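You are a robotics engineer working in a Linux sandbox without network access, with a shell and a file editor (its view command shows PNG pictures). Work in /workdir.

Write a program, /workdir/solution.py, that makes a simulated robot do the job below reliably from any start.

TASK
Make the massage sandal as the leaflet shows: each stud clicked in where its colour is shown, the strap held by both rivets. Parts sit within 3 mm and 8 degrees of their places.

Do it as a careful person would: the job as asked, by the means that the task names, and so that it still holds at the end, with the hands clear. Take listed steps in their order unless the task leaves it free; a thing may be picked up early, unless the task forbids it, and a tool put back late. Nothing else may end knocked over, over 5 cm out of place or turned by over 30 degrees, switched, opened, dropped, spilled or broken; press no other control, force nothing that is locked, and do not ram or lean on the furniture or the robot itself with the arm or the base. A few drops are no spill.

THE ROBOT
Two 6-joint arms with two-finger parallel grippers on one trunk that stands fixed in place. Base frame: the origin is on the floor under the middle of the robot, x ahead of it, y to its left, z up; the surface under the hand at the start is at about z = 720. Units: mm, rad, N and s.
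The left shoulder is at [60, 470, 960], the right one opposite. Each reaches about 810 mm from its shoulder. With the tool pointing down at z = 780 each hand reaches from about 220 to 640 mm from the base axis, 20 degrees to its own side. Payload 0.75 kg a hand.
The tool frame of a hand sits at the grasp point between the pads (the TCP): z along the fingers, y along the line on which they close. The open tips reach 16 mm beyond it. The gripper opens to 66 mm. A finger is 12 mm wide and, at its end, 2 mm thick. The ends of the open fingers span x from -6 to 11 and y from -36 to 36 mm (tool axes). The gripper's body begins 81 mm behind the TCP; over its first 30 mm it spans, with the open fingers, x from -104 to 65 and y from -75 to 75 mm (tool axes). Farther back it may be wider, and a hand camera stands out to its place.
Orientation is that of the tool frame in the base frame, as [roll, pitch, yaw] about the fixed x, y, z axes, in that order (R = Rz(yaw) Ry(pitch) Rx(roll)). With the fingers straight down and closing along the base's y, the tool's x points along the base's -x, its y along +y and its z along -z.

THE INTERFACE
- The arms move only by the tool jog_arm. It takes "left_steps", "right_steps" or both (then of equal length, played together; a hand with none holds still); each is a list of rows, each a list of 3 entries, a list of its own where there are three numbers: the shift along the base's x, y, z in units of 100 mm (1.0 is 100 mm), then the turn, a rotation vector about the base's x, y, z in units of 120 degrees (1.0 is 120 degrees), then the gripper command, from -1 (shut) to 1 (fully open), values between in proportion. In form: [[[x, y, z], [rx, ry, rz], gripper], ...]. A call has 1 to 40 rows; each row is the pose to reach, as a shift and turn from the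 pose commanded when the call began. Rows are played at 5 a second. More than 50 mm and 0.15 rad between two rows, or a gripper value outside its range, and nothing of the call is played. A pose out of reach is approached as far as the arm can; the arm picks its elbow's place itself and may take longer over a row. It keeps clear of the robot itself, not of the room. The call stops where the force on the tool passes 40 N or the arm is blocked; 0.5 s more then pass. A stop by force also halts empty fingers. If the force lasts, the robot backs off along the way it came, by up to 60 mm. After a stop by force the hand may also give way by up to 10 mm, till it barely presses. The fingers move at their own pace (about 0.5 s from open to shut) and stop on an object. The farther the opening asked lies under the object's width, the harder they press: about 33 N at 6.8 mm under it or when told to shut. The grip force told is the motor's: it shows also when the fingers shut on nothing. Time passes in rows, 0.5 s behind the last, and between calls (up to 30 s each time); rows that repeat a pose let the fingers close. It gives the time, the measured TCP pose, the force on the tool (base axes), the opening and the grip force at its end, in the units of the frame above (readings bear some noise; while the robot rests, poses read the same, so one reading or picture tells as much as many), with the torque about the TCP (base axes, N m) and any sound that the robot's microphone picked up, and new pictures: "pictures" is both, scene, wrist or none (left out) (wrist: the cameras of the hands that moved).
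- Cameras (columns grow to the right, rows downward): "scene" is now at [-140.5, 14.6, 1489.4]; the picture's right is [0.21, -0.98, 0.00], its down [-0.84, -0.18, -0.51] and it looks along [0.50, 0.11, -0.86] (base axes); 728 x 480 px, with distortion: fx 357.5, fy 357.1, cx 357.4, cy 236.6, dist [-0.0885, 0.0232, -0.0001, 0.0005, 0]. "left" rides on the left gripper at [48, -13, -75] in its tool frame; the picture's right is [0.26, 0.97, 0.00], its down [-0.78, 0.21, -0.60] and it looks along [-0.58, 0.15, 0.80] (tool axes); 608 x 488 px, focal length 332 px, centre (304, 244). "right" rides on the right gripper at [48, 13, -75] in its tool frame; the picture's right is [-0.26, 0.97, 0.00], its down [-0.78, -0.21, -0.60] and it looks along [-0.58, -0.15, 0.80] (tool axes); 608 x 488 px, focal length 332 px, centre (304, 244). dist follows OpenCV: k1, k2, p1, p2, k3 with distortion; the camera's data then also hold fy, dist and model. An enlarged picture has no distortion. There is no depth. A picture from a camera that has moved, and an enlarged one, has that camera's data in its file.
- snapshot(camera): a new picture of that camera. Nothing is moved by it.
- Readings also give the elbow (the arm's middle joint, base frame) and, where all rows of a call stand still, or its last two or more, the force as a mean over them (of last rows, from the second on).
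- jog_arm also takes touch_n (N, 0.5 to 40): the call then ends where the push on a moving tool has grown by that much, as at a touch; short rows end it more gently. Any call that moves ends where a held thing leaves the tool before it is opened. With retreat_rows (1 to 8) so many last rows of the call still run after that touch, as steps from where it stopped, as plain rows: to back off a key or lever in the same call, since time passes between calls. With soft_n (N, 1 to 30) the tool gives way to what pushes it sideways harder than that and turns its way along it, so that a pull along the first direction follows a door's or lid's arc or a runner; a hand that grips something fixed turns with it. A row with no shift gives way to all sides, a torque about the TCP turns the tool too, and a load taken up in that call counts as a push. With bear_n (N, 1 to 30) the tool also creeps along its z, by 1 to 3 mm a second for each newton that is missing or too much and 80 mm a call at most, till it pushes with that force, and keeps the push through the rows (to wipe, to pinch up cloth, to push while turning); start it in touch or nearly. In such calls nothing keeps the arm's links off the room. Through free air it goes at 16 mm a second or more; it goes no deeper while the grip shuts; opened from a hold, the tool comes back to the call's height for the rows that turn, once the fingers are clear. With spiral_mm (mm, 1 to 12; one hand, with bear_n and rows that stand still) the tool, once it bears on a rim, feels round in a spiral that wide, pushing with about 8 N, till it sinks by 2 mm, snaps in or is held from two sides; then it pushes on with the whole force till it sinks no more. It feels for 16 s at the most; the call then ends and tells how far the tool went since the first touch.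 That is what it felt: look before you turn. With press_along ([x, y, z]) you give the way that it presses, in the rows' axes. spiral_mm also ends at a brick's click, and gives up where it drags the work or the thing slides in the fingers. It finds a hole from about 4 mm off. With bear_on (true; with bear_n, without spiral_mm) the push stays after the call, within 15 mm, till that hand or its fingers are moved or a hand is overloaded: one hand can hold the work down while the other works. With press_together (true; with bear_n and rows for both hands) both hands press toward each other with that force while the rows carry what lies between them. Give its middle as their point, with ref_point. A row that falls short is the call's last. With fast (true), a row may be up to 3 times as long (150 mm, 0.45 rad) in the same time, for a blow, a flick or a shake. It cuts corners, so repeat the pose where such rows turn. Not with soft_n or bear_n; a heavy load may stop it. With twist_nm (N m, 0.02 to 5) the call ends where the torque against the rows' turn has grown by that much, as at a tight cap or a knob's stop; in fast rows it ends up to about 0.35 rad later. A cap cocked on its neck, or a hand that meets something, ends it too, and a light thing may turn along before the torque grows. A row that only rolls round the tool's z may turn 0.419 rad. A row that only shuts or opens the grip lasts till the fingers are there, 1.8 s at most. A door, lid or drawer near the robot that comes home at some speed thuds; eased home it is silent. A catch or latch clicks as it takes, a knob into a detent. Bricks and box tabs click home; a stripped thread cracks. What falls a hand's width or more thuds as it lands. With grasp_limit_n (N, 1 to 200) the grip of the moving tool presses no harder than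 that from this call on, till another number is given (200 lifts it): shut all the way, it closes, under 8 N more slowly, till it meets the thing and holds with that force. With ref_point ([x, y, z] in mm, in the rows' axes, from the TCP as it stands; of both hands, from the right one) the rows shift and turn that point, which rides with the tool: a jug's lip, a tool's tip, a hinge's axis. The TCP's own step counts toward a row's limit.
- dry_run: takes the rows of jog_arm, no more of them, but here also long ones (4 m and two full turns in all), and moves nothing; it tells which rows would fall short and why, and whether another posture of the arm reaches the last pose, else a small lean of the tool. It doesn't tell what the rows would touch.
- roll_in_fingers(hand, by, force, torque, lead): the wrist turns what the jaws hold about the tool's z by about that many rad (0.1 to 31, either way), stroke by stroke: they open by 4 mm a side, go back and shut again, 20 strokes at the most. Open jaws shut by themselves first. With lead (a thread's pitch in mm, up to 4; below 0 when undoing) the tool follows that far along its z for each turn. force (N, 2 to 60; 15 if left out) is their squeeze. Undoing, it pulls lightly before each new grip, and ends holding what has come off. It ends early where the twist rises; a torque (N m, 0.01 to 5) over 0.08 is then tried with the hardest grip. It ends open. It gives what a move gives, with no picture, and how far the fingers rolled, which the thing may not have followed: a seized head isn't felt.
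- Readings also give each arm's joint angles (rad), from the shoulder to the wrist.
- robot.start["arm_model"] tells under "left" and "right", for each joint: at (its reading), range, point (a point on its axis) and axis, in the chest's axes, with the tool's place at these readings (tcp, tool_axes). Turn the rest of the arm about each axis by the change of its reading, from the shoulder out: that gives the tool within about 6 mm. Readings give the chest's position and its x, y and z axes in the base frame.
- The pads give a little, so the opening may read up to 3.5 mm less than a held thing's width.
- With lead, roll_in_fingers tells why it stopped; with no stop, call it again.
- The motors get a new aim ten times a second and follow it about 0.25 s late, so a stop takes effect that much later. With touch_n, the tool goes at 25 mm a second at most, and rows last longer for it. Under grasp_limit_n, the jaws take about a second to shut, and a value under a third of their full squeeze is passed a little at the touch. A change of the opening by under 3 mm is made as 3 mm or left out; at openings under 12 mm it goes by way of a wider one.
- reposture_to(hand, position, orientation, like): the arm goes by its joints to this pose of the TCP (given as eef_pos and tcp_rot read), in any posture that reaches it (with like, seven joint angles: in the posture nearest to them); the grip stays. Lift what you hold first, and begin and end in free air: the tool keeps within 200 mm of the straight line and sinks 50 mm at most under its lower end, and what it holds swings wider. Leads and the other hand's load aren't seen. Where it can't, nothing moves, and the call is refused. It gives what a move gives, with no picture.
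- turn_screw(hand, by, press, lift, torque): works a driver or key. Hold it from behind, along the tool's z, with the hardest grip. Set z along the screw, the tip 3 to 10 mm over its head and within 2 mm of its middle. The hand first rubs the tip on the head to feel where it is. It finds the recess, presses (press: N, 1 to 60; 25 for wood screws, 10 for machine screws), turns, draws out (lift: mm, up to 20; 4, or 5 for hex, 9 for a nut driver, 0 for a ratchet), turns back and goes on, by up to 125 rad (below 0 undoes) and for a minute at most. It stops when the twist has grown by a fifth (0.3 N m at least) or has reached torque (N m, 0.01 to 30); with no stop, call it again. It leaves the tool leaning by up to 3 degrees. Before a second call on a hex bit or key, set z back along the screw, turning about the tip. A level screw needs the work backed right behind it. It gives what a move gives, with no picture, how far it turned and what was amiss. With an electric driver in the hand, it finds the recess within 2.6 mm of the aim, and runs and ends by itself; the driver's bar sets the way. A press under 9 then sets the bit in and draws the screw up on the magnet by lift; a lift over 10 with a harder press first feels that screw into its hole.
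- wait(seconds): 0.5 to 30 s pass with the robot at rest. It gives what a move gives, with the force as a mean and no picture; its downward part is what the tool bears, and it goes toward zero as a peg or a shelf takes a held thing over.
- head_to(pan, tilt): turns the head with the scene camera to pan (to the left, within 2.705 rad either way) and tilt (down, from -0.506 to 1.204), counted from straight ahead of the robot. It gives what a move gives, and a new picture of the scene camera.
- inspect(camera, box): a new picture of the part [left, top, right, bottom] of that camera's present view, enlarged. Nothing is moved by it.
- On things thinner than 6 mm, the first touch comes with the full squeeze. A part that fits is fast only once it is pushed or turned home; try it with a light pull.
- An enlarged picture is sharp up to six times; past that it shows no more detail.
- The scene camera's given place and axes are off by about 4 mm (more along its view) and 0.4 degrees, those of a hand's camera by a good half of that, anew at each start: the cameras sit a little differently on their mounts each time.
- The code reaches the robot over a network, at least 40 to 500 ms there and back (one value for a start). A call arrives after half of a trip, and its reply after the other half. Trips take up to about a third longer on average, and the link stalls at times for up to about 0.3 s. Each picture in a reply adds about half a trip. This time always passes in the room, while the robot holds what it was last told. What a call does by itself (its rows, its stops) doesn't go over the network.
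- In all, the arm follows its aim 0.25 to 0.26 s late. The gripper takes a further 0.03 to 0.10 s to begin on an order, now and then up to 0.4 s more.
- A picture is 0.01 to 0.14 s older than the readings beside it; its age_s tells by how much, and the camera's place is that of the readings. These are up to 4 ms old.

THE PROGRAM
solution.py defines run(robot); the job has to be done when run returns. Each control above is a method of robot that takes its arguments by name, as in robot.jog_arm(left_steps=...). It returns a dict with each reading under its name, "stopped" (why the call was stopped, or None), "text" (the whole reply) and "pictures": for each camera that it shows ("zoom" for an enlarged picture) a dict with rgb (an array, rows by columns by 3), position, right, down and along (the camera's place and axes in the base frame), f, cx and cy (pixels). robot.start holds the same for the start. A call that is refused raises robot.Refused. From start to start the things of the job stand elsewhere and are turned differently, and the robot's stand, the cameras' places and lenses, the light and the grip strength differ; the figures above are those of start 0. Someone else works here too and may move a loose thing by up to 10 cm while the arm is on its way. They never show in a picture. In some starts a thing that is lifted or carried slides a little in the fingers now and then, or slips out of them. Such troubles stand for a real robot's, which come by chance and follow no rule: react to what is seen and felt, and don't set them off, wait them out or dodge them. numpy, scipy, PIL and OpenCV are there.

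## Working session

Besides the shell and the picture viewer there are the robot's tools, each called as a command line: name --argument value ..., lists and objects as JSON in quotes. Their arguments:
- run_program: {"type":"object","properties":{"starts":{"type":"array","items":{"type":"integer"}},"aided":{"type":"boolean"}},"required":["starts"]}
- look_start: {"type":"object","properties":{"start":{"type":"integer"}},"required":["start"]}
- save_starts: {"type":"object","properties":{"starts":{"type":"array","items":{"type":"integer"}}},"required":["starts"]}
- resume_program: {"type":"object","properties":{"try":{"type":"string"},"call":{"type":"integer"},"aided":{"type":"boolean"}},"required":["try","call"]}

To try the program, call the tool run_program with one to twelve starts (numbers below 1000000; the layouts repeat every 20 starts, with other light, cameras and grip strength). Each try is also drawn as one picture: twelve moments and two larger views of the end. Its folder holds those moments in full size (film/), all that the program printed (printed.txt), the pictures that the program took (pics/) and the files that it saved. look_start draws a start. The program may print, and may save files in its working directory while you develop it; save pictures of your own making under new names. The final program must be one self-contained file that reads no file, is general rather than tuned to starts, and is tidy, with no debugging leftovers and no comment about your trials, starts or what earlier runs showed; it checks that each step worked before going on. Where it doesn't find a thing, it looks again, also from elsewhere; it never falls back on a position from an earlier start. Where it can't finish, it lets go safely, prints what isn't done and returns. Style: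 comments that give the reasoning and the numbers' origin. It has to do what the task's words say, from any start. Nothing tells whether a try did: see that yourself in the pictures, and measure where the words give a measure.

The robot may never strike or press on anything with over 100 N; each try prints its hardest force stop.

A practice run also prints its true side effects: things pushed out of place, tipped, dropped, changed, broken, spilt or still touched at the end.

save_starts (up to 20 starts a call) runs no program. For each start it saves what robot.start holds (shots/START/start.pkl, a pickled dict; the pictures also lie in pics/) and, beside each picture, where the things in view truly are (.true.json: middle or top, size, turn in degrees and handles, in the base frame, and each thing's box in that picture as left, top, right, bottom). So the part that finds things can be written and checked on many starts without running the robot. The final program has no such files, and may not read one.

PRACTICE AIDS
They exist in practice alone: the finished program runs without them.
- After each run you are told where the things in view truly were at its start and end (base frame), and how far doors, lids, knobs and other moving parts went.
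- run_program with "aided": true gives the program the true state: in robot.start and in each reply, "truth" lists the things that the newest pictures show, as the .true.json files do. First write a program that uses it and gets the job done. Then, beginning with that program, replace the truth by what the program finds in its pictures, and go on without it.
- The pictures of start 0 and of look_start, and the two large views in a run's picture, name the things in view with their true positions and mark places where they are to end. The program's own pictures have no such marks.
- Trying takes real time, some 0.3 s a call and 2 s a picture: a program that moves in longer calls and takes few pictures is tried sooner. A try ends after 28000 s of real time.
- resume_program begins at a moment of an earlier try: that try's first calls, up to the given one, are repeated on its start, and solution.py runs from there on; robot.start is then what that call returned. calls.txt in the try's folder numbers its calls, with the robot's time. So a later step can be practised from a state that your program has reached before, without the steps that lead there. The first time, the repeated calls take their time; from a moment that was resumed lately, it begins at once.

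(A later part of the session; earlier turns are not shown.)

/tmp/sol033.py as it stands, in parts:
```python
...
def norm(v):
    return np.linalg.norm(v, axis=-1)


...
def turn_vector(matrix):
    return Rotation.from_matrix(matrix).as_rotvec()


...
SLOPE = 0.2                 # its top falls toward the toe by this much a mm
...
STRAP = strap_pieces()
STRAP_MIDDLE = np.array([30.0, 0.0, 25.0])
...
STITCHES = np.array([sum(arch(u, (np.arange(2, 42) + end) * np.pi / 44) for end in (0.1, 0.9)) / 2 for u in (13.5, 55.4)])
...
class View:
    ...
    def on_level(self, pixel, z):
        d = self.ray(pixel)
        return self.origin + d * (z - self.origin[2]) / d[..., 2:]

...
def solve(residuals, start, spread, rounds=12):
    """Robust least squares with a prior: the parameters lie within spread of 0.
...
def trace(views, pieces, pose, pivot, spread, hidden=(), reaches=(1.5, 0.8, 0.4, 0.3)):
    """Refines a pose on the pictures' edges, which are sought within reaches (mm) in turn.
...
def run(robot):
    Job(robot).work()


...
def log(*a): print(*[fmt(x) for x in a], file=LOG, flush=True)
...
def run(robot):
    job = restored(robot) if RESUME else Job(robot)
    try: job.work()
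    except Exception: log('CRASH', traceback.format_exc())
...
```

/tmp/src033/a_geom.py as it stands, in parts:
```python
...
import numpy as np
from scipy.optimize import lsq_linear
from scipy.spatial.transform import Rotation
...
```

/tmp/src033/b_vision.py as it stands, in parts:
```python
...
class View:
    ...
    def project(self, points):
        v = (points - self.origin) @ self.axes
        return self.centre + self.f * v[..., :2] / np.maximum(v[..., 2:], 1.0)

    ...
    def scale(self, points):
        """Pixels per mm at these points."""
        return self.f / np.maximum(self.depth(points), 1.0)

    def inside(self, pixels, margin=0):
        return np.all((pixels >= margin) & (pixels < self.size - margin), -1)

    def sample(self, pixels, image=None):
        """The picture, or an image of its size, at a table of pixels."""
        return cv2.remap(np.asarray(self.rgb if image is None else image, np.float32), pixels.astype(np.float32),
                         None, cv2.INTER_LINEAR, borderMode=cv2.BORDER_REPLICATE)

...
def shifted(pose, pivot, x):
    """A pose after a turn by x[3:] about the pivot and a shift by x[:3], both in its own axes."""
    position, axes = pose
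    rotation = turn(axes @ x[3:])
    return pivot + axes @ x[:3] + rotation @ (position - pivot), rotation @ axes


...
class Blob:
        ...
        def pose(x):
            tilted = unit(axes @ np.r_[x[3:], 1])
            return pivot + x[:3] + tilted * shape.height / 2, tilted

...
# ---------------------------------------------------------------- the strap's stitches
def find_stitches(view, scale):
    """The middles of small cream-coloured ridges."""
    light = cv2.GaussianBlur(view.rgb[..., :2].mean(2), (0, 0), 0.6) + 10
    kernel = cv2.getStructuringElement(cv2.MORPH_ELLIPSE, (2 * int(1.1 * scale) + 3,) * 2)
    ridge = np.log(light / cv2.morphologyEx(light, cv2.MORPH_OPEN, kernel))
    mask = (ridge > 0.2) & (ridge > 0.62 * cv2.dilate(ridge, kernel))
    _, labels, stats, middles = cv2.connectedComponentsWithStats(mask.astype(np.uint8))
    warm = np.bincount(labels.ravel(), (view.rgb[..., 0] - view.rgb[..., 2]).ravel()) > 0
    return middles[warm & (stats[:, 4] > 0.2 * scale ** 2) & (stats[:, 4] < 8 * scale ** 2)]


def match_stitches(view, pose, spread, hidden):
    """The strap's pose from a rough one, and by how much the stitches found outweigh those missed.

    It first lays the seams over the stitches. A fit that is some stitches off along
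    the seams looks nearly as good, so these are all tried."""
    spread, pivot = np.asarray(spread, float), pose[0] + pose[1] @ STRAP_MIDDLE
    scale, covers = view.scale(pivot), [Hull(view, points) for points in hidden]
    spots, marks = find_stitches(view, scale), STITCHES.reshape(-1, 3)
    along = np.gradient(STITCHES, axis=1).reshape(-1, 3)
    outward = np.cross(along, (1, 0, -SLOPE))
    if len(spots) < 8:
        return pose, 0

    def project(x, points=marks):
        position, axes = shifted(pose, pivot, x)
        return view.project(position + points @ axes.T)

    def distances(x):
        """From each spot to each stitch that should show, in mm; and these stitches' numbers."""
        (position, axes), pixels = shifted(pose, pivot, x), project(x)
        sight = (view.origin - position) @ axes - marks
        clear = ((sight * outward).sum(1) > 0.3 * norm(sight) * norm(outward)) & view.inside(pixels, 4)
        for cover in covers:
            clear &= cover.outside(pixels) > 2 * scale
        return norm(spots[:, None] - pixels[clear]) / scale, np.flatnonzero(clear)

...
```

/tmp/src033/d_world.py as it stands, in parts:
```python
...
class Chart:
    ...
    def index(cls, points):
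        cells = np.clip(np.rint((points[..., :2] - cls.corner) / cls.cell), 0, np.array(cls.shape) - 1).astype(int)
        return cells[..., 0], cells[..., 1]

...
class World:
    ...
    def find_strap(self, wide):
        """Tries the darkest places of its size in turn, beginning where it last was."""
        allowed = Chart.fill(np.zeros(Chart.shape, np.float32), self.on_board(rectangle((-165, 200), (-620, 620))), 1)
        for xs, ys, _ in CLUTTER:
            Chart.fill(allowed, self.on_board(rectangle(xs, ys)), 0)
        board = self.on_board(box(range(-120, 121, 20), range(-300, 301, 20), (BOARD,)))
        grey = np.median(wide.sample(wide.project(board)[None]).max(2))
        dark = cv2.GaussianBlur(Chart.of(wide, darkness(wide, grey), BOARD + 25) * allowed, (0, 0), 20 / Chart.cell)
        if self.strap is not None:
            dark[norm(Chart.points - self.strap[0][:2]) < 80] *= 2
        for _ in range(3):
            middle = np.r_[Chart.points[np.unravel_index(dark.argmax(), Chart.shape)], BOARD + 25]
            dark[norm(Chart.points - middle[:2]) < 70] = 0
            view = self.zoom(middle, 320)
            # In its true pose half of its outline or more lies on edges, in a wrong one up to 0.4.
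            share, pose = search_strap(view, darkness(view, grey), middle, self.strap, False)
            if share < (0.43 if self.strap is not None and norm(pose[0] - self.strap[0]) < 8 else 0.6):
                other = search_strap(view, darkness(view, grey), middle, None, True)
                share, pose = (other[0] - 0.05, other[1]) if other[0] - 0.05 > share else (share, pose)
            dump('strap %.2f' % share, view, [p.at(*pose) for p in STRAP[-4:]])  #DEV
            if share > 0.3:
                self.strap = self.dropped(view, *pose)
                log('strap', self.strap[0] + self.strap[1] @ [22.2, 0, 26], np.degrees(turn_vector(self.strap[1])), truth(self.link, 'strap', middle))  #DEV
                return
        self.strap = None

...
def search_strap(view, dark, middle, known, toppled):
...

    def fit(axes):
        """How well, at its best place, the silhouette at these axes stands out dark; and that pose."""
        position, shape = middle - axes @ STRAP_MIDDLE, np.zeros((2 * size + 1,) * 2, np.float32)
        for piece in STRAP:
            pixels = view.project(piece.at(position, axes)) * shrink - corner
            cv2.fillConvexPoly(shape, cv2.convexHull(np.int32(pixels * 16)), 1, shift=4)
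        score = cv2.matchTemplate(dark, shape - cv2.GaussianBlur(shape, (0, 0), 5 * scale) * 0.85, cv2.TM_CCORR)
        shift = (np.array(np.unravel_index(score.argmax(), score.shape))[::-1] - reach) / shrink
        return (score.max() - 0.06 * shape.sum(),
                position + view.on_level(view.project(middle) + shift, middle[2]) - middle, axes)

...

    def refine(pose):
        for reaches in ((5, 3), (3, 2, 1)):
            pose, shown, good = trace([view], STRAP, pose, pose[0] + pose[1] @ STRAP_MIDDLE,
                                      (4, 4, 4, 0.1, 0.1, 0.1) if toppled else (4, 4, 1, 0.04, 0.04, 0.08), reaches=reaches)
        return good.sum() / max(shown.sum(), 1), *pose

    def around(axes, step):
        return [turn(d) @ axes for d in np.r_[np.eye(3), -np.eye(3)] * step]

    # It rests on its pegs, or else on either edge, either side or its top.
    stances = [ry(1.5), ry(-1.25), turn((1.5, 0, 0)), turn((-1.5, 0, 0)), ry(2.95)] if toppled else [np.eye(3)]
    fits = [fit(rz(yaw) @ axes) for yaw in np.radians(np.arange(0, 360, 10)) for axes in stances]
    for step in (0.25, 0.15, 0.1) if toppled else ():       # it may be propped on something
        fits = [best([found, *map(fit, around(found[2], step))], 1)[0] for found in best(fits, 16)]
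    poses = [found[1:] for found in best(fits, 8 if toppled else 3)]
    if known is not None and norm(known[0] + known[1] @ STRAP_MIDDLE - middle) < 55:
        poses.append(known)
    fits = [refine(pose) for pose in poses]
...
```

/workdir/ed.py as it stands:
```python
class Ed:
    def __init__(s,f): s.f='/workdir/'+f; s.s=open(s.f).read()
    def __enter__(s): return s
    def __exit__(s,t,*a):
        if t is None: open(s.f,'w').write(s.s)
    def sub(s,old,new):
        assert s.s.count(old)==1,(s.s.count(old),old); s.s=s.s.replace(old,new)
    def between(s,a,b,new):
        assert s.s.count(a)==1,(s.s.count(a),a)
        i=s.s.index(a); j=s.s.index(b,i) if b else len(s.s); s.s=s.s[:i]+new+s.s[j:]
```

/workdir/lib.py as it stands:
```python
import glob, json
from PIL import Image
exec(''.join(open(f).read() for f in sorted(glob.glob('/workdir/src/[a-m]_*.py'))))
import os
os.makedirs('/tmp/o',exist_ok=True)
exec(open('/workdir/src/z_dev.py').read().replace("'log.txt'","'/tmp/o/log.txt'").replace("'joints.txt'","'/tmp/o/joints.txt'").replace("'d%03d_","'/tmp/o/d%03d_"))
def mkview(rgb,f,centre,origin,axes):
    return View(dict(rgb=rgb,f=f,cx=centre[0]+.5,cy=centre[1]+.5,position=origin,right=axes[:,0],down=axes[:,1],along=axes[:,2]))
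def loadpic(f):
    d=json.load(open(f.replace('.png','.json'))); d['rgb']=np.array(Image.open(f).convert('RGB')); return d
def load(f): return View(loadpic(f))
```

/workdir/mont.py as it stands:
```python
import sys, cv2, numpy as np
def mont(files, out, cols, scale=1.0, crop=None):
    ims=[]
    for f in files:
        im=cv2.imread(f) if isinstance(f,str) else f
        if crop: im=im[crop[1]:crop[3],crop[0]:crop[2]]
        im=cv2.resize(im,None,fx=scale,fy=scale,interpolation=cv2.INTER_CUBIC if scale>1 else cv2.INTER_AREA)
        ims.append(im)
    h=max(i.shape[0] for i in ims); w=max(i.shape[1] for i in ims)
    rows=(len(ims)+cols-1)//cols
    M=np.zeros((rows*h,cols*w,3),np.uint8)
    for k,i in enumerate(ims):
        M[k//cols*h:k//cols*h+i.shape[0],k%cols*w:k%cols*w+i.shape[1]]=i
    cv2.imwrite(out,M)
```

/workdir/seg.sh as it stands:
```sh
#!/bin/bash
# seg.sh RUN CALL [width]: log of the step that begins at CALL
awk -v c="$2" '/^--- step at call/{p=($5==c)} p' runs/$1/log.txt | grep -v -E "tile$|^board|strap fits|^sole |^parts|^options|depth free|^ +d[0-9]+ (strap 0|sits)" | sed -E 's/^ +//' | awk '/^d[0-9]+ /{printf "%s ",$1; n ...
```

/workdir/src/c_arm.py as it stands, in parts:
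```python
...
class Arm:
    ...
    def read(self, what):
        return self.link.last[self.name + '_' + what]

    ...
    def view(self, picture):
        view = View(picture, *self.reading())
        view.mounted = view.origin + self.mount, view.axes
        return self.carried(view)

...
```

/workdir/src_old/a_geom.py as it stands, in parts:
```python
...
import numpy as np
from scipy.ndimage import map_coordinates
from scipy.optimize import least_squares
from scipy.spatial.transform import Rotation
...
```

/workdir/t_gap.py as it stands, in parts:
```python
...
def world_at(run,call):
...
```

```bash
cd /workdir; cat > bad.py <<'E'
#!/usr/bin/env python3
"""only the steps with something amiss"""
import sys,subprocess,re
for l in subprocess.run(['python3','sm.py',sys.argv[1]],capture_output=True,text=True).stdout.splitlines():
    if l.startswith('=='): name=l[8:]; continue
    s=l.split(' | ')
    print(name,len(s),'steps',l.count(' lay'),'lays',l.count(' tow'),'tows:',' | '.join(x for x in s if re.search(r'FAILED|STOPPED|SHORT|CRASH|Error|thud|try[2-9]|\(x',x)))
E
python3 bad.py 035; grep -h "STANDS" runs/035*/log.txt; ./seg.sh 035_start28 $(grep "^--- step" runs/035_start28/log.txt | sed -n 2p | awk '{print $5}') | tail -12
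```

```text
035_start25 29 steps 10 lays 3 tows: @89 tow+++++ SHORT ["right hand out of reach, approached as far as the arm can: row tow+ | @148 r ye(461,-407,738) a50 SET8 try2 | @380 r bl(491,0,736) a50 SET9 try2 | @469 r ye(490,2,738) a50 SET6 try2 | @622 r ye(487,-129,738) a50 SET4 try2 | @687 FAILED no part that is still needed can be taken | (x2) | @707 r ye(516,-397,736) a-53 STOPPED stopped in row 1 (right hand): the force on the tool passed it FAILED the fingers missed a yellow part
035_start27 37 steps 8 lays 4 tows: @830 PRESSED 10 False True ([380.0, -161.0, 756.0], 103.0, 0) FAILED a brass part did not click | @884 FAILED no part that is still needed can be taken | (x2) | @957 FAILED no part that is still needed can be taken | (x3) | @987 l br(449,-38,739) a140 w5.56 FAILED it is not where it was | @1002 FAILED no part that is still needed can be taken | (x3) | @1030 l br(449,-38,739) a-130 w5.56 FAILED it is not where it was | @1043 FAILED no part that is still needed can be taken | @1052 FAILED no part that is still needed can be taken END ['1 brass part(s) not clicked in']
035_start28 13 steps 0 lays 0 tows: @95 strap r FAILED the fingers missed the strap | (x2) | @130 strap l FAILED the fingers missed the strap | @149 strap r FAILED the fingers missed the strap | (x3) | @208 strap l FAILED the fingers missed the strap | (x2) | @245 strap r FAILED the fingers missed the strap | (x3) | @304 strap l FAILED the fingers missed the strap | @325 strap l FAILED the fingers missed the strap END ['3 red part(s) not clicked in', '4 yellow part(s) not clicked in'
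035_start29 33 steps 11 lays 2 tows: @537 r ye(401,-254,738) a50 felt SET6 try2 | @723 r ye(401,-255,738) a50 SET4 try2
035_start30 22 steps 7 lays 1 tows: @181 l ye(280,341,738) a50 SET4 try2
035_start31 27 steps 8 lays 1 tows: @332 r ye(483,-190,738) a50 FAILED the sole does not look as it should | @727 r br(388,-229,736) a50 FAILED the sole is not where it was | @751 FAILED the sole is not where it was | @762 HEARD ['heard: thud'] STOPPED stopped in row 8 (right hand): the held thing left the tool; t FAILED it slipped out of the right hand
035_start32 21 steps 6 lays 1 tows: 
035_start33 25 steps 9 lays 1 tows: 
    STANDS yellow [64.0] [64.0] [0.09, 0.07, -0.89]
    STANDS brass [0.0] [0.0] [0.0, 0.0, 0.0]
    STANDS blue [61.0] [61.0] [-0.17, -0.21, -1.61]
    STANDS blue [53.0] [53.0] [-0.18, -0.03, -1.48]
    STANDS blue [44.0] [44.0] [0.22, -0.09, -1.57]
    STANDS red [77.0] [77.0] [0.16, 0.11, -1.49]
    STANDS brass [73.0] [73.0] [-1.19, 1.8, 0.91]
    STANDS brass [74.0] [73.0] [-1.11, 1.93, 1.31]
    STANDS brass [74.0] [74.0] [-1.45, 1.24, 1.0]
miss [-0.54, -0.82, -1.11] [2.7, 1.7, 1.5]
miss [-0.21, 0.48, 0.69] [5.5, 3.5, -1.9]
d38 sole [-0.19, -0.02, 0.14] [0.51, -0.83, 0.01] 174 169.0
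miss [0.54, 1.05, 0.8] [0.6, -0.4, -3.2]
miss [-2.55, -0.83, -2.72] [-8.4, -3.9, 0.7]
miss [1.68, 0.43, 2.1] [3.4, 3.3, -2.3]
[dome 0.0] 175.2 [538.6, -156.3, 782.2] F [-3.0, -1.3, 6.4] w 0.0  
[press 7] 177.4 [539.6, -156.2, 781.5] F [-4.9, -4.0, 18.4] w 0.0  
HEARD ['heard: snap']
[press 14] 179.6 [539.8, -156.1, 780.6] F [-11.8, -8.2, 35.6] w 0.0  heard: snap
[let off] 181.3 [539.7, -155.7, 780.7] F [0.0, 0.9, 9.7] w 0.0  
PRESSED 9 True False ([529.0, -163.0, 755.0], -162.0, 0)
```

```bash
cd /workdir && ./seg.sh 035_start28 95 | tail -12;  ./seg.sh 035_start28 130 | tail -12; ./seg.sh 035_start27 $(grep -B60 "^--- step at call 830" runs/035_start27/log.txt | grep "^--- step" | tail -2 | head -1 | awk '{print $5}') 120 | grep -v -E "^(ease|miss)" | tail -14; ./seg.sh 035_start27 830 120 | grep -v -E "^(ease|miss)" | tail -12; python3 sm.py 035_start27 | tr '|' '\n' | sed -n '/@7[0-9][0-9]/,/@957/p'
```

```text
strap [401.3, -55.5, 772.0] [-1.8, 108.7, -9.3] ([401.0, -64.0, 763.0], -178.0, 0)
tow? () [(6.6, 'right', 9)]
tow? ('strap',) [(21.9, 'right', 9)]
PICK STRAP right 23.51 [0.91, 0.0, 0.42] 13.4
arrived right [1.1, -0.43, -1.58] [0.09, 0.14, -0.33]
d43 outline 292 50.0 [5.5, -4.6, -16.1] [1.0, 6.1, -8.0]
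miss [0.41, 1.43, 0.22] [-0.7, 0.4, 1.6]
d44 outline 299 67.0 [-6.2, 4.2, 5.7] [-7.7, -5.7, -11.7]
miss [0.99, 1.4, 1.42] [-0.3, -0.4, 1.4]
d45 outline 358 33.0 [4.8, -0.7, -2.5] [-4.4, 10.9, -0.6]
[shut] 213.3 [385.6, -89.7, 815.1] F [-2.6, -2.9, 0.1] w 0.0  
FAILED the fingers missed the strap
strap [399.8, -53.7, 772.0] [-1.2, 108.8, -10.9] ([401.0, -64.0, 763.0], -178.0, 0)
tow? () [(5.7, 'right', 9)]
tow? ('strap',) [(20.3, 'right', 9)]
PICK STRAP left 23.71 [0.75, 0.0, 0.67] 13.4
arrived left [1.62, 0.61, -2.94] [0.19, 0.54, -0.0]
d57 outline 281 53.0 [-5.8, 12.8, 4.5] [-27.1, 7.4, -1.0]
miss [-0.17, -0.25, -0.41] [-3.1, 5.3, 0.9]
d58 outline 411 95.0 [-3.5, -3.0, 4.9] [1.24, 1.9, -1.73]
miss [0.19, 0.09, -1.14] [-2.8, 6.6, 1.5]
d59 outline 400 76.0 [7.2, -2.5, -7.7] [-3.8, -4.0, 1.3]
[shut] 286.5 [388.2, -8.4, 806.2] F [-2.7, 4.8, 1.2] w 0.0  
FAILED the fingers missed the strap
spots 10 [10, 5, 6, 7, 8, 9]
d298 sole [8.4, -1.8, 8.0] [-2.88, 0.07, 2.98] 384 352.0
d299 held [9.5, 0.2, 17.4] 48.42 0.0 [45.0, 43.0] [38.0, 43.0] 1
d300 sole [0.9, -0.09, 0.44] [-0.08, 0.35, 0.23] 494 431.0
d301 tip [-0.5, -0.4, 13.1] [0.02, 0.03, -1.0] hole [26.0] [0.27, -0.03, 0.08]
d302 held [9.6, 0.3, 17.1] 47.21 0.0 [45.0, 42.0] [44.0, 42.0] 1
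d303 sole [-0.15, 0.34, 0.47] [-0.03, -0.0, -0.06] 498 446.0
d304 tip [0.3, -0.0, 4.1] [-0.0, -0.02, -1.0] hole [27.0] [0.25, 0.15, 0.13]
[stroke 1.0 [-0.5  1.1]] 1503.7 [375.9, -157.4, 788.6] F [-0.6, -1.2, 2.6] w 10.7  
[bear 11.3] 1505.9 [376.1, -157.7, 778.3] F [-4.4, -5.6, 3.3] w 10.7  
[press 7] 1507.7 [376.2, -157.9, 776.0] F [-0.5, -0.6, 14.2] w 10.9  
[press 14] 1509.5 [376.4, -157.7, 775.5] F [-5.2, -8.7, 24.6] w 10.9  
[let off] 1511.1 [376.2, -157.6, 775.5] F [3.2, 6.9, 5.7] w 10.9  
SET brass 10 False attempt 0 ([380.0, -161.0, 758.0], 103.0, 0)
d309 sole [0.04, -0.7, -0.82] [0.82, 0.32, 0.02] 381 301.0
d310 STANDS brass [0.0] [0.0] [0.0, 0.0, 0.0]
d311 sole [-0.42, 0.32, -0.54] [0.21, -0.11, 0.02] 391 319.0
HEARD ['heard: snap']
[dome 3.3] 1547.0 [377.5, -164.0, 786.9] F [4.1, 2.6, 2.3] w 0.0  
[press 7] 1548.5 [377.6, -164.2, 786.5] F [3.6, 1.0, 15.7] w 0.0  
[press 14] 1550.1 [377.7, -164.2, 786.6] F [1.1, -0.9, 21.6] w 0.0  
[press 21] 1551.7 [377.9, -164.3, 786.6] F [-3.6, -6.8, 30.8] w 0.0  
[press 26] 1553.1 [378.0, -164.3, 786.6] F [-5.4, -7.1, 37.6] w 0.0  
[let off] 1555.1 [377.6, -164.0, 786.5] F [3.5, 3.5, 9.3] w 0.0  
PRESSED 10 False True ([380.0, -161.0, 756.0], 103.0, 0)
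FAILED a brass part did not click
 @707 r br(308,-325,736) a-100 lay 
 @730 r br(448,-145,736) a50 felt SET11 
 @767 r br(386,-402,736) a120 lay 
 @791 r br(446,-149,736) a50 SET10 silent 
 @830 PRESSED 10 False True ([380.0, -161.0, 756.0], 103.0, 0) FAILED a brass part did not click 
 @858 tow+++ 
 @884 FAILED no part that is still needed can be taken 
 @895 tow+++ 
 (x2) 
 @957 FAILED no part that is still needed can be taken 
```

```bash
cd /workdir && grep "strap fits" runs/035_start28/log.txt | head -4; ./seg.sh 035_start27 830 120 | sed -n 3,16p; python3 - <<'E'
from mont import mont
import glob
g=lambda r,k: glob.glob('runs/%s/d%03d_*'%(r,k))[0]
fs=[g('035_start28',1),g('035_start28',43),g('035_start27',309),g('035_start27',310),g('035_start27',311)]+sorted(glob.glob('runs/035_start33/d*stands*')+glob.glob('runs/035_start3[012]/d*stands*'))[-1:]
mont(fs,'v/a.png',3,0.7)
E
```

```text
   strap fits [(0.41, -12, -5, 1), (0.41, -8, -1, -178), (0.12, 0, 0, 38)]
   strap fits [(0.55, -1, 109, -9), (0.39, 177, 1, -9), (0.32, 30, -52, 19), (0.29, -18, -77, -3)]
   strap fits [(0.59, -1, 108, -7), (0.42, -11, -5, 1), (0.4, -7, -1, -178), (0.11, 0, 0, 38)]
   strap fits [(0.56, -2, 109, -9), (0.38, 177, 1, -9), (0.35, 30, -50, 19), (0.32, -13, -75, 1)]
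spots 11 [0, 3, 4, 5, 2, 10]
d308 sole [4.5, -6.2, 0.1] [-1.8, 0.5, 4.2] 426 388.0
miss [0.11, -0.48, -0.55] [0.8, 0.4, 1.0]
d309 sole [0.04, -0.7, -0.82] [0.82, 0.32, 0.02] 381 301.0
d310 STANDS brass [0.0] [0.0] [0.0, 0.0, 0.0]
miss [-0.31, 0.28, -1.04] [0.8, 0.5, 2.3]
d311 sole [-0.42, 0.32, -0.54] [0.21, -0.11, 0.02] 391 319.0
miss [-0.52, -0.05, -2.08] [-0.5, -1.9, 5.4]
HEARD ['heard: snap']
miss [-0.66, 0.12, -0.77] [1.5, -1.2, 9.7]
miss [-0.67, 0.08, -0.56] [1.6, -1.7, 13.6]
[dome 3.3] 1547.0 [377.5, -164.0, 786.9] F [4.1, 2.6, 2.3] w 0.0  
[press 7] 1548.5 [377.6, -164.2, 786.5] F [3.6, 1.0, 15.7] w 0.0  
[press 14] 1550.1 [377.7, -164.2, 786.6] F [1.1, -0.9, 21.6] w 0.0  
```

View /workdir/v/a.png

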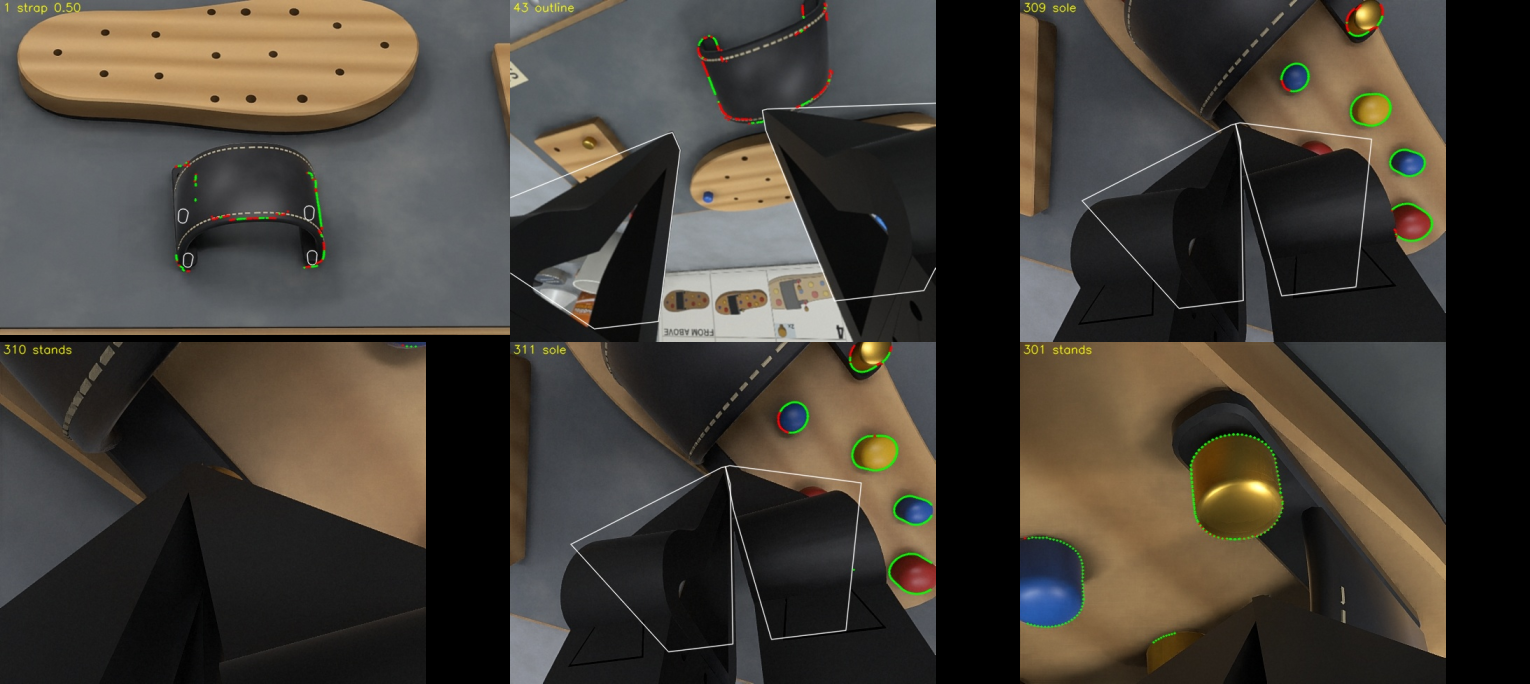

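```bash
cd /workdir && ./seg.sh 035_start25 707 130| tail -16; grep -E "examine yellow.*\[5[01]" runs/035_start25/log.txt | cut -c1-170; grep -E "^options" runs/035_start25/log.txt | sed -n '15,19p'; ./seg.sh 035_start31 332 130 | tail -5;  ./seg.sh 035_start31 727 130 | tail -5; ./seg.sh 035_start31 751 130 | tail -3; grep SHORT runs/035_start25/log.txt | cut -c1-400
```

```text
ease [2.6, -0.6, 4.0] [0.4, 10.3, -0.0, 2.6, 1.8, -1.3] [-5.5, -4.4, 20.3]
d305 part [-0.06, -0.02, -0.03] [0.82, 0.14, -0.56] [89.0, 0.0] [89.0, 0.0]
ease [2.8, -0.6, 3.9] [0.4, 9.4, -0.0, 1.7, 3.3, -0.3] [-4.4, -5.1, 21.1]
d306 part [-0.13, -0.31, -0.11] [0.82, 0.14, -0.56] [89.0, 0.0] [89.0, 0.0]
ease [2.9, -0.4, 3.7] [0.1, 9.1, -0.0, -0.3, 4.6, 1.3] [-7.9, -5.5, 26.1]
grip miss [2.9, -1.0, 3.6]
ease [0.32, -0.18, 0.82] [-0.04, 2.78, 0.71, 0.22, -1.68, -0.81] [-1.0, -3.9, 20.9]
ease [0.5, -0.3, 3.9] [0.3, 9.8, 0.0, 4.4, -8.0, -5.6] [-0.4, -5.6, 26.5]
d307 part [0.19, 0.1, 0.14] [0.82, 0.14, -0.56] [89.0, 0.0] [89.0, 0.0]
ease [0.5, 0.0, 3.5] [0.4, 8.7, 0.0, 4.8, -7.1, -5.6] [-3.8, -6.5, 32.4]
d308 part [0.16, 0.11, 0.08] [0.82, 0.14, -0.56] [89.0, 0.0] [89.0, 0.0]
ease [0.4, -0.1, 3.4] [0.2, 7.9, 0.0, 3.2, -6.1, -4.3] [-9.1, -8.4, 35.6]
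grip miss [0.4, -1.0, 3.2]
STOPPED stopped in row 1 (right hand): the force on the tool passed its limit at 52 N (the readings are from after the stop); the 
[shut] 1275.8 [516.9, -403.0, 756.6] F [-1.8, -4.1, 7.6] w 19.8 stopped in row 1 (right hand): the force on the tool passed its li
FAILED the fingers missed a yellow part
examine yellow 0.47 [515.9, -399.0, 736.5] [0.82, 0.13, -0.56] 730.0 seen-off [-7.6, -0.4, -1.1] ([507.0, -397.0, 737.0], -20.0, 56)
examine yellow 0.53 [515.9, -398.3, 736.5] [0.82, 0.14, -0.55] 730.0 seen-off [-1.01, -0.36, -1.07] ([507.0, -397.0, 737.0], -20.0, 56)
examine yellow 0.45 [516.6, -397.3, 736.6] [0.81, 0.14, -0.57] 730.0 seen-off [0.23, -2.81, 0.58] ([507.0, -397.0, 737.0], -20.0, 56)
examine yellow 0.52 [515.2, -398.0, 738.0] [0.99, 0.14, 0.0] 730.0 seen-off [-2.2, -2.72, -0.14] ([504.0, -397.0, 738.0], -86.0, 90)
examine yellow 0.22 [513.6, -130.3, 738.0] [-0.0, 1.0, -0.0] 730.0 seen-off [2.2, -3.2, -2.1] ([508.0, -132.0, 738.0], 177.0, 90)
options [('ye', inf)]
options [('ye', inf)]
options [('ye', 32.0)]
options [('ye', 17.1)]
options [('ye', 7.3)]
miss [-3.5, 1.3, -7.1] [-8.1, -10.3, 20.4]
d145 held [9.3, 0.5, 15.2] 87.02 0.07 [33.0, 28.0] [26.0, 28.0] 1
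spots 4 [5, 9]
d146 sole [4.4, -3.2, 2.5] [-0.04, -1.27, 0.62] 542 103.0
FAILED the sole does not look as it should
d288 held [10.1, 0.4, 18.0] 49.53 -0.02 [47.0, 43.0] [47.0, 43.0] 1
USE brass 49.53 2.58 11 5.76
arrived right [0.01, -0.89, 0.56] [0.56, -0.34, -0.11]
spots 5 [4, 5]
d289 FAILED the sole is not where it was
arrived right [1.4, 1.3, 5.6] [0.42, 0.08, 0.18]
spots 4 [4, 5]
d294 FAILED the sole is not where it was
    SHORT ["right hand out of reach, approached as far as the arm can: row 6 (row 6: the arm would meet the robot's body; short by 7.0 mm and 0.0 rad)"]
```

```bash
cd /workdir && ./seg.sh 035_start31 332 130 | tail -11 | head -6; python3 - <<'E'
from mont import mont
import glob
g=lambda r,k: glob.glob('runs/%s/d%03d_*'%(r,k))[0]
import re
ex=[f for f in sorted(glob.glob('runs/035_start25/d*examine*')) if int(re.search(r'd(\d+)',f)[1])<303][-1]
fs=[ex,g('035_start25',305),g('035_start31',144),g('035_start31',146),g('035_start31',289),g('035_start31',294)]
mont(fs,'v/a.png',3,0.7)
E
```

```text
d142 held [9.2, 0.3, 17.4] 86.51 0.07 [64.0, 28.0] [55.0, 15.0] 5
d143 sole [0.5, 0.41, 0.22] [0.08, -0.02, 0.3] 322 297.0
d144 tip [-0.7, -5.0, -0.8] [-0.06, -0.57, -0.82] hole [0.0] [0.0, 0.0, 0.0]
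SLIDE yellow -2.06 off 6.96 -0.0
miss [-2.1, 0.5, -5.4] [-5.8, -2.9, 7.4]
miss [-2.5, 0.5, -6.0] [-7.8, -5.0, 13.5]
```

View /workdir/v/a.png

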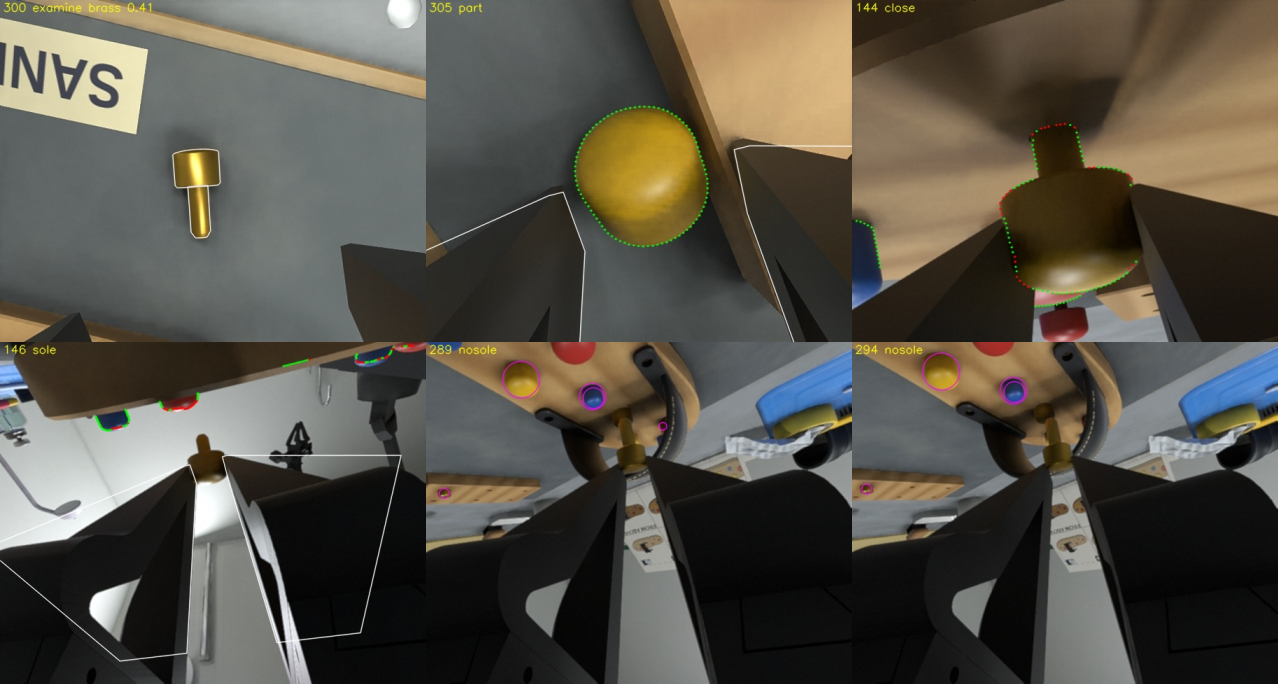

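```bash
cd /workdir && cat > /tmp/e.py <<'E'
from ed import Ed
with Ed('src/b_vision.py') as e:
    e.sub('''def find_stitches(view, scale):
    """The middles of small cream-coloured ridges."""
    light = cv2.GaussianBlur(view.rgb[..., :2].mean(2), (0, 0), 0.6) + 10
    kernel = cv2.getStructuringElement(cv2.MORPH_ELLIPSE, (2 * int(1.1 * scale) + 3,) * 2)
    ridge = np.log(light / cv2.morphologyEx(light, cv2.MORPH_OPEN, kernel))
    mask = (ridge > 0.2) & (ridge > 0.62 * cv2.dilate(ridge, kernel))
    _, labels, stats, middles = cv2.connectedComponentsWithStats(mask.astype(np.uint8))
''','''def ridges(view, scale):
    """A mask of bright lines that are under 2 mm wide."""
    light = cv2.GaussianBlur(view.rgb[..., :2].mean(2), (0, 0), 0.6) + 10
    kernel = cv2.getStructuringElement(cv2.MORPH_ELLIPSE, (2 * int(1.1 * scale) + 3,) * 2)
    ridge = np.log(light / cv2.morphologyEx(light, cv2.MORPH_OPEN, kernel))
    return ((ridge > 0.2) & (ridge > 0.62 * cv2.dilate(ridge, kernel))).astype(np.uint8)


def facing(view, pose):
    """Which stitches face the camera."""
    sight = (view.origin - pose[0]) @ pose[1] - STITCHES
    outward = np.cross(np.gradient(STITCHES, axis=1), (1, 0, -SLOPE))
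    return ((sight * outward).sum(2) > 0.3 * norm(sight) * norm(outward)).ravel()


def find_stitches(view, scale):
    """The middles of small cream-coloured ridges."""
    _, labels, stats, middles = cv2.connectedComponentsWithStats(ridges(view, scale))
''')
    e.sub("""    outward = np.cross(along, (1, 0, -SLOPE))
    if len""","""    if len""")
    e.sub("""        (position, axes), pixels = shifted(pose, pivot, x), project(x)
        sight = (view.origin - position) @ axes - marks
        clear = ((sight * outward).sum(1) > 0.3 * norm(sight) * norm(outward)) & view.inside(pixels, 4)
""","""        pixels = project(x)
        clear = facing(view, shifted(pose, pivot, x)) & view.inside(pixels, 4)
""")
with Ed('src/d_world.py') as e:
    e.sub("""        return good.sum() / max(shown.sum(), 1), *pose
""","""        stitches = pose[0] + STITCHES.reshape(-1, 3)[facing(view, pose)] @ pose[1].T
        found = view.sample(view.project(stitches)[None], seams).sum() if len(stitches) else 0
        if good.sum() > 0.3 * shown.sum(): log('      cand', good.sum() / shown.sum(), found, len(stitches), np.degrees(turn_vector(pose[1])))  #DEV2
        return good.sum() / max(shown.sum(), 1) + (found - 0.6 * len(stitches)) / 50, *pose
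""")
    e.sub("""    def fit(axes):
""","""    seams = cv2.dilate(ridges(view, view.scale(middle)), np.ones((5, 5), np.uint8))

    def fit(axes):
""")
E
PYTHONPATH=. python3 /tmp/e.py
cat > t_c.py <<'E'
from t_gap import *
import lib,re
def case(run,call,wide,zoom):
    job=world_at(run,call); w=job.world
    v=load(zoom); w.zoom=lambda p,wd: v; w.strap=None
    out=[]; lib.log=lambda *a: out.append(a)
    t=time.time(); w.find_strap(load(wide))
    print(run,'%.1fs'%(time.time()-t),[o[1][:3] for o in out if 'fits' in o[0]],re.search(r'^strap .*\], (.*)\)',open('runs/%s/log.txt'%run).read(),re.M)[1],flush=True)
if __name__=='__main__':
  if sys.argv[1]=='0':
    for n in ('214','205'): case('032_start21',185,'runs/032_start21/pics/209_zoom.png','runs/032_start21/pics/%s_zoom.png'%n)
  for d in sorted(glob.glob('runs/03[35]_*'))[int(sys.argv[1])::2]:
    z=sorted(glob.glob(d+'/pics/*_zoom.png')); call=sorted(int(f.split('ck')[-1][:-4]) for f in glob.glob(d+'/ck*'))[1]
    case(d[5:],call,z[0],z[5])
E
python3 t_c.py 0 > /tmp/p1.txt & python3 t_c.py 1; wait; cat /tmp/p1.txt
```

```text
033_start21 0.5s [[(0.61, 2, 2, -17), (-0.21, 0, -22, 162), (-0.37, 4, 1, 129)]] -18.0, 0
033_start23 4.2s [[(0.1, -6, 3, 82), (-0.43, -10, -3, -99), (-0.45, 3, -30, -120)], [(0.5, 119, 97, 7), (0.38, -109, 108, -5), (0.15, 99, -17, 0)]] 83.0, 0
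033_start26 0.4s [[(0.66, 3, 2, -19), (-0.33, 0, -8, 137)]] -20.0, 0
035_start27 0.4s [[(1.16, -2, 2, -142), (-0.02, -1, 3, 35), (-0.48, -2, -17, 64)]] -143.0, 0
035_start29 4.3s [[(0.45, -1, 3, 27), (0.16, -20, -2, -159), (-0.56, 12, -7, -57)], [(0.38, -44, 90, 11), (0.33, -18, 90, -16), (0.25, -16, -42, -151)]] 27.0, 0
035_start31 0.4s [[(1.1, 0, 0, 97), (-0.24, 16, 0, -85), (-0.41, -31, -7, 74)]] 98.0, 0
035_start33 0.4s [[(1.15, 0, 0, -101), (0.42, 5, 9, 74), (-0.49, -6, -10, 101)]] -101.0, 0
032_start21 4.3s [[(0.04, 5, 5, 0), (-0.03, 10, -27, 176), (-0.37, 3, 9, -54)], [(0.78, 16, 79, 0), (0.29, 57, 75, 37), (0.23, 50, 98, -28)]] -18.0, 0
032_start21 4.3s [[(0.14, 0, 4, 2), (0.05, 13, -28, 177), (-0.34, 4, 10, -52)], [(0.67, 16, 77, 0), (0.28, 68, 63, 34), (0.25, -84, 63, -85)]] -18.0, 0
033_start20 4.2s [[(0.48, -7, -1, -158), (0.0, -7, -8, 24)], [(0.61, -19, 101, 13), (0.39, -126, -27, -103), (0.27, -170, -35, 16)]] -158.0, 0
033_start22 4.2s [[(0.46, 3, 0, -57), (-0.09, 18, 0, 136)], [(0.69, -116, 63, -60), (0.49, 75, 109, -2), (0.43, -2, -52, 120)]] -58.0, 0
033_start24 4.2s [[(0.43, -2, 3, 51), (0.24, -20, -9, -135), (-0.43, -5, 4, -42)], [(0.52, -68, 88, 25), (0.42, -9, -48, -126), (0.34, -36, 82, -2)]] 51.0, 0
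035_start25 0.4s [[(0.63, 1, 2, -18), (-0.37, -6, -20, 141)]] -19.0, 0
035_start28 4.4s [[(0.31, -8, -1, -178), (-0.16, -12, -5, 1), (-0.44, 0, 0, 38)], [(0.55, -1, 109, -9), (0.39, 177, 1, -9), (0.3, -9, 165, 16)]] -178.0, 0
035_start30 0.4s [[(1.13, 0, 0, -85), (0.06, -4, -8, 92)]] -85.0, 0
035_start32 0.4s [[(1.16, 0, -5, -138), (-0.12, -4, 1, 45), (-0.51, -3, 6, -43)]] -138.0, 0
```

```bash
cd /workdir && cat > t_d.py <<'E'
from lib import *
ims=[]
for d in ('033_start23','033_start22','035_start28','033_start24','033_start20','035_start29'):
    z=sorted(glob.glob('runs/%s/pics/*_zoom.png'%d)); v=load(z[5]); m=v.on_level(v.size/2,755); s=v.scale(m)
    im=v.rgb[...,::-1].astype(np.uint8).copy(); r=ridges(v,s)>0; im2=im.copy(); im2[r]=(0,0,255)
    ims.append(np.hstack([im[120:360,240:490],im2[120:360,240:490]]))
cv2.imwrite('v/a.png',np.vstack([np.hstack(ims[:3]),np.hstack(ims[3:])]))
E
python3 t_d.py
```

```text
(no output)
```

View /workdir/v/a.png

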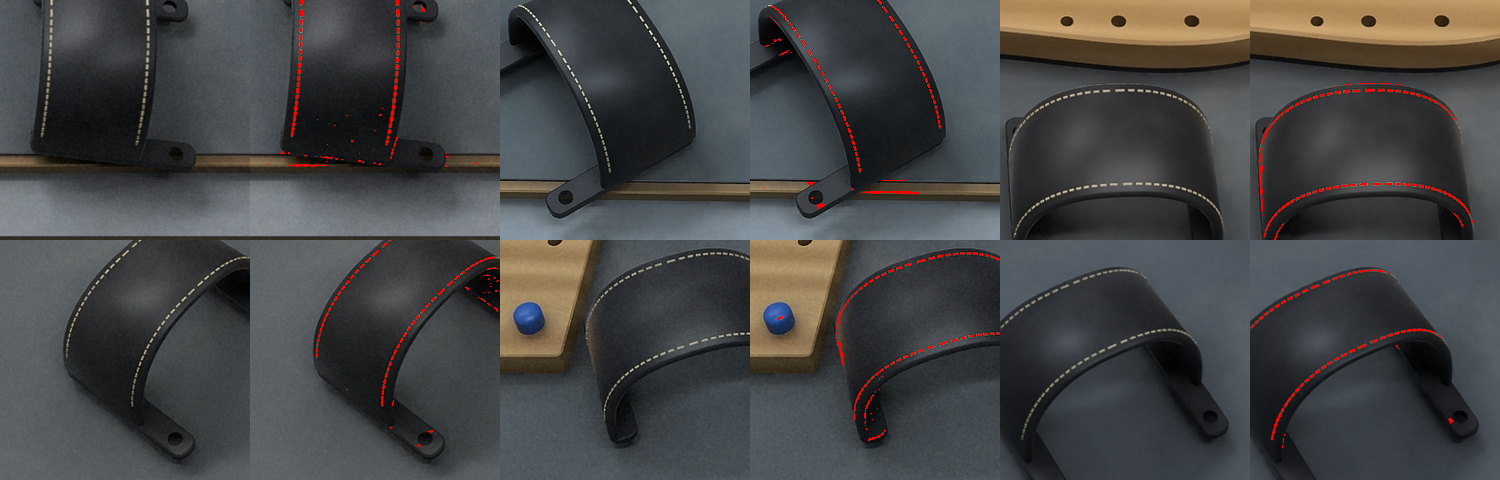

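```bash
cd /workdir && cat > /tmp/e.py <<'E'
from ed import Ed
with Ed('src/a_geom.py') as e:
    e.sub("from scipy.optimize","from scipy.ndimage import map_coordinates\nfrom scipy.optimize")
s=open('src/d_world.py').read()
a=s.index("    def refine(pose):"); b=s.index("    def around(axes, step):")
s=s[:a]+'''    def refine(pose):
        """By its edges and then its seams. The outline alone is much the same upright and toppled."""
        pivot = pose[0] + pose[1] @ STRAP_MIDDLE
        spread = np.array((4, 4, 4, 0.1, 0.1, 0.1) if toppled else (4, 4, 1, 0.04, 0.04, 0.08))
        for reaches in ((5, 3), (3, 2, 1)):
            pose = trace([view], STRAP, pose, pivot, spread, reaches=reaches)[0]
        stitches = STITCHES.reshape(-1, 3)[facing(view, pose)]

        def residuals(x):
            position, axes = shifted(pose, pivot, x)
            return map_coordinates(to_seams, view.project(position + stitches @ axes.T).T[::-1], order=1, cval=9) / 0.4

        x, misses = solve(residuals, np.zeros(6), spread * min(1, 0.01 + (len(stitches) / 50) ** 2))
        pose, shown, good = trace([view], STRAP, shifted(pose, pivot, x), pivot, spread / 20, reaches=(1,))
        return good.sum() / max(shown.sum(), 1) + ((misses < 1.5).sum() - 0.6 * len(misses)) / 40, *pose

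'''+s[b:]
s=s.replace("""
    seams = cv2.dilate(ridges(view, view.scale(middle)), np.ones((5, 5), np.uint8))
""","""    to_seams = cv2.distanceTransform(1 - ridges(view, view.scale(middle)), cv2.DIST_L2, 3) / view.scale(middle)
""")
open('src/d_world.py','w').write(s)
E
PYTHONPATH=. python3 /tmp/e.py; sed -i 's/\[o\[1\]\[:3\] for/[o[1][:2] for/' t_c.py; sed -i 's/if share < (0.43 if self.strap is not None and norm(pose\[0\] - self.strap\[0\]) < 8 else 0.6):/if share < 9:/' src/d_world.py
python3 t_c.py 0 > /tmp/p1.txt & python3 t_c.py 1; wait; cat /tmp/p1.txt
```

```text
033_start21 5.0s [[(1.14, 3, 0, -18), (-0.2, 22, -23, 161)], [(0.38, -144, 23, -5), (0.34, -175, 25, -11)]] -18.0, 0
033_start23 4.7s [[(0.65, -4, -4, 83), (-0.02, 18, -29, -95)], [(0.64, 46, 42, 67), (0.54, 117, 97, 7)]] 83.0, 0
033_start26 4.9s [[(1.17, 3, -1, -20), (-0.01, 29, -8, 159)], [(0.48, -158, 26, -12), (0.42, 23, 95, -7)]] -20.0, 0
035_start27 4.8s [[(1.19, -1, 0, -142), (0.12, -10, -12, 36)], [(0.58, -51, 131, -16), (0.42, 22, -65, -136)]] -143.0, 0
035_start29 5.0s [[(1.13, -2, -1, 27), (-0.15, -24, -1, -154)], [(0.4, -44, 90, 11), (0.34, -18, 90, -16)]] 27.0, 0
035_start31 4.9s [[(1.06, -2, -2, 97), (0.16, -34, -37, 93)], [(0.59, 93, 95, 1), (0.42, -124, 101, -19)]] 98.0, 0
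035_start33 4.8s [[(1.05, 4, -4, -101), (1.02, 3, 4, 78)], [(0.69, -55, -48, 69), (0.65, -87, 106, -57)]] -101.0, 0
032_start21 5.1s [[(-0.14, -18, 32, -169), (-0.37, 5, -5, -2)], [(0.77, 16, 79, -1), (0.31, 76, 68, 26)]] -18.0, 0
032_start21 5.0s [[(-0.17, -18, 30, -172), (-0.35, 0, -4, 0)], [(0.67, 16, 77, 0), (0.29, 39, 89, -18)]] -18.0, 0
033_start20 4.9s [[(1.4, 0, 0, -158), (-0.04, -11, -19, 18)], [(0.6, -19, 101, 13), (0.35, -120, -42, -95)]] -158.0, 0
033_start22 4.8s [[(0.84, 2, -4, -58), (0.22, 5, 5, 123)], [(0.95, 1, -3, -58), (0.68, -23, -38, 118)]] -58.0, 0
033_start24 5.0s [[(1.18, -1, -1, 51), (-0.03, -13, -6, -134)], [(1.2, -2, -1, 50), (0.52, -68, 88, 24)]] 51.0, 0
035_start25 5.0s [[(1.22, 1, 0, -18), (0.02, 2, -6, 164)], [(1.21, 1, 0, -18), (0.45, 23, 107, -8)]] -19.0, 0
035_start28 4.9s [[(1.34, 1, 0, -177), (-0.04, -15, -19, 0)], [(0.56, -1, 109, -9), (0.39, 177, 1, -10)]] -178.0, 0
035_start30 4.8s [[(1.28, 0, 0, -85), (0.06, -10, -16, 94)], [(0.94, 13, -12, -84), (0.76, -29, -30, 89)]] -85.0, 0
035_start32 4.9s [[(1.2, 2, -9, -139), (-0.08, -8, -14, 42)], [(0.64, 32, -77, -127), (0.49, -41, 109, -26)]] -138.0, 0
```

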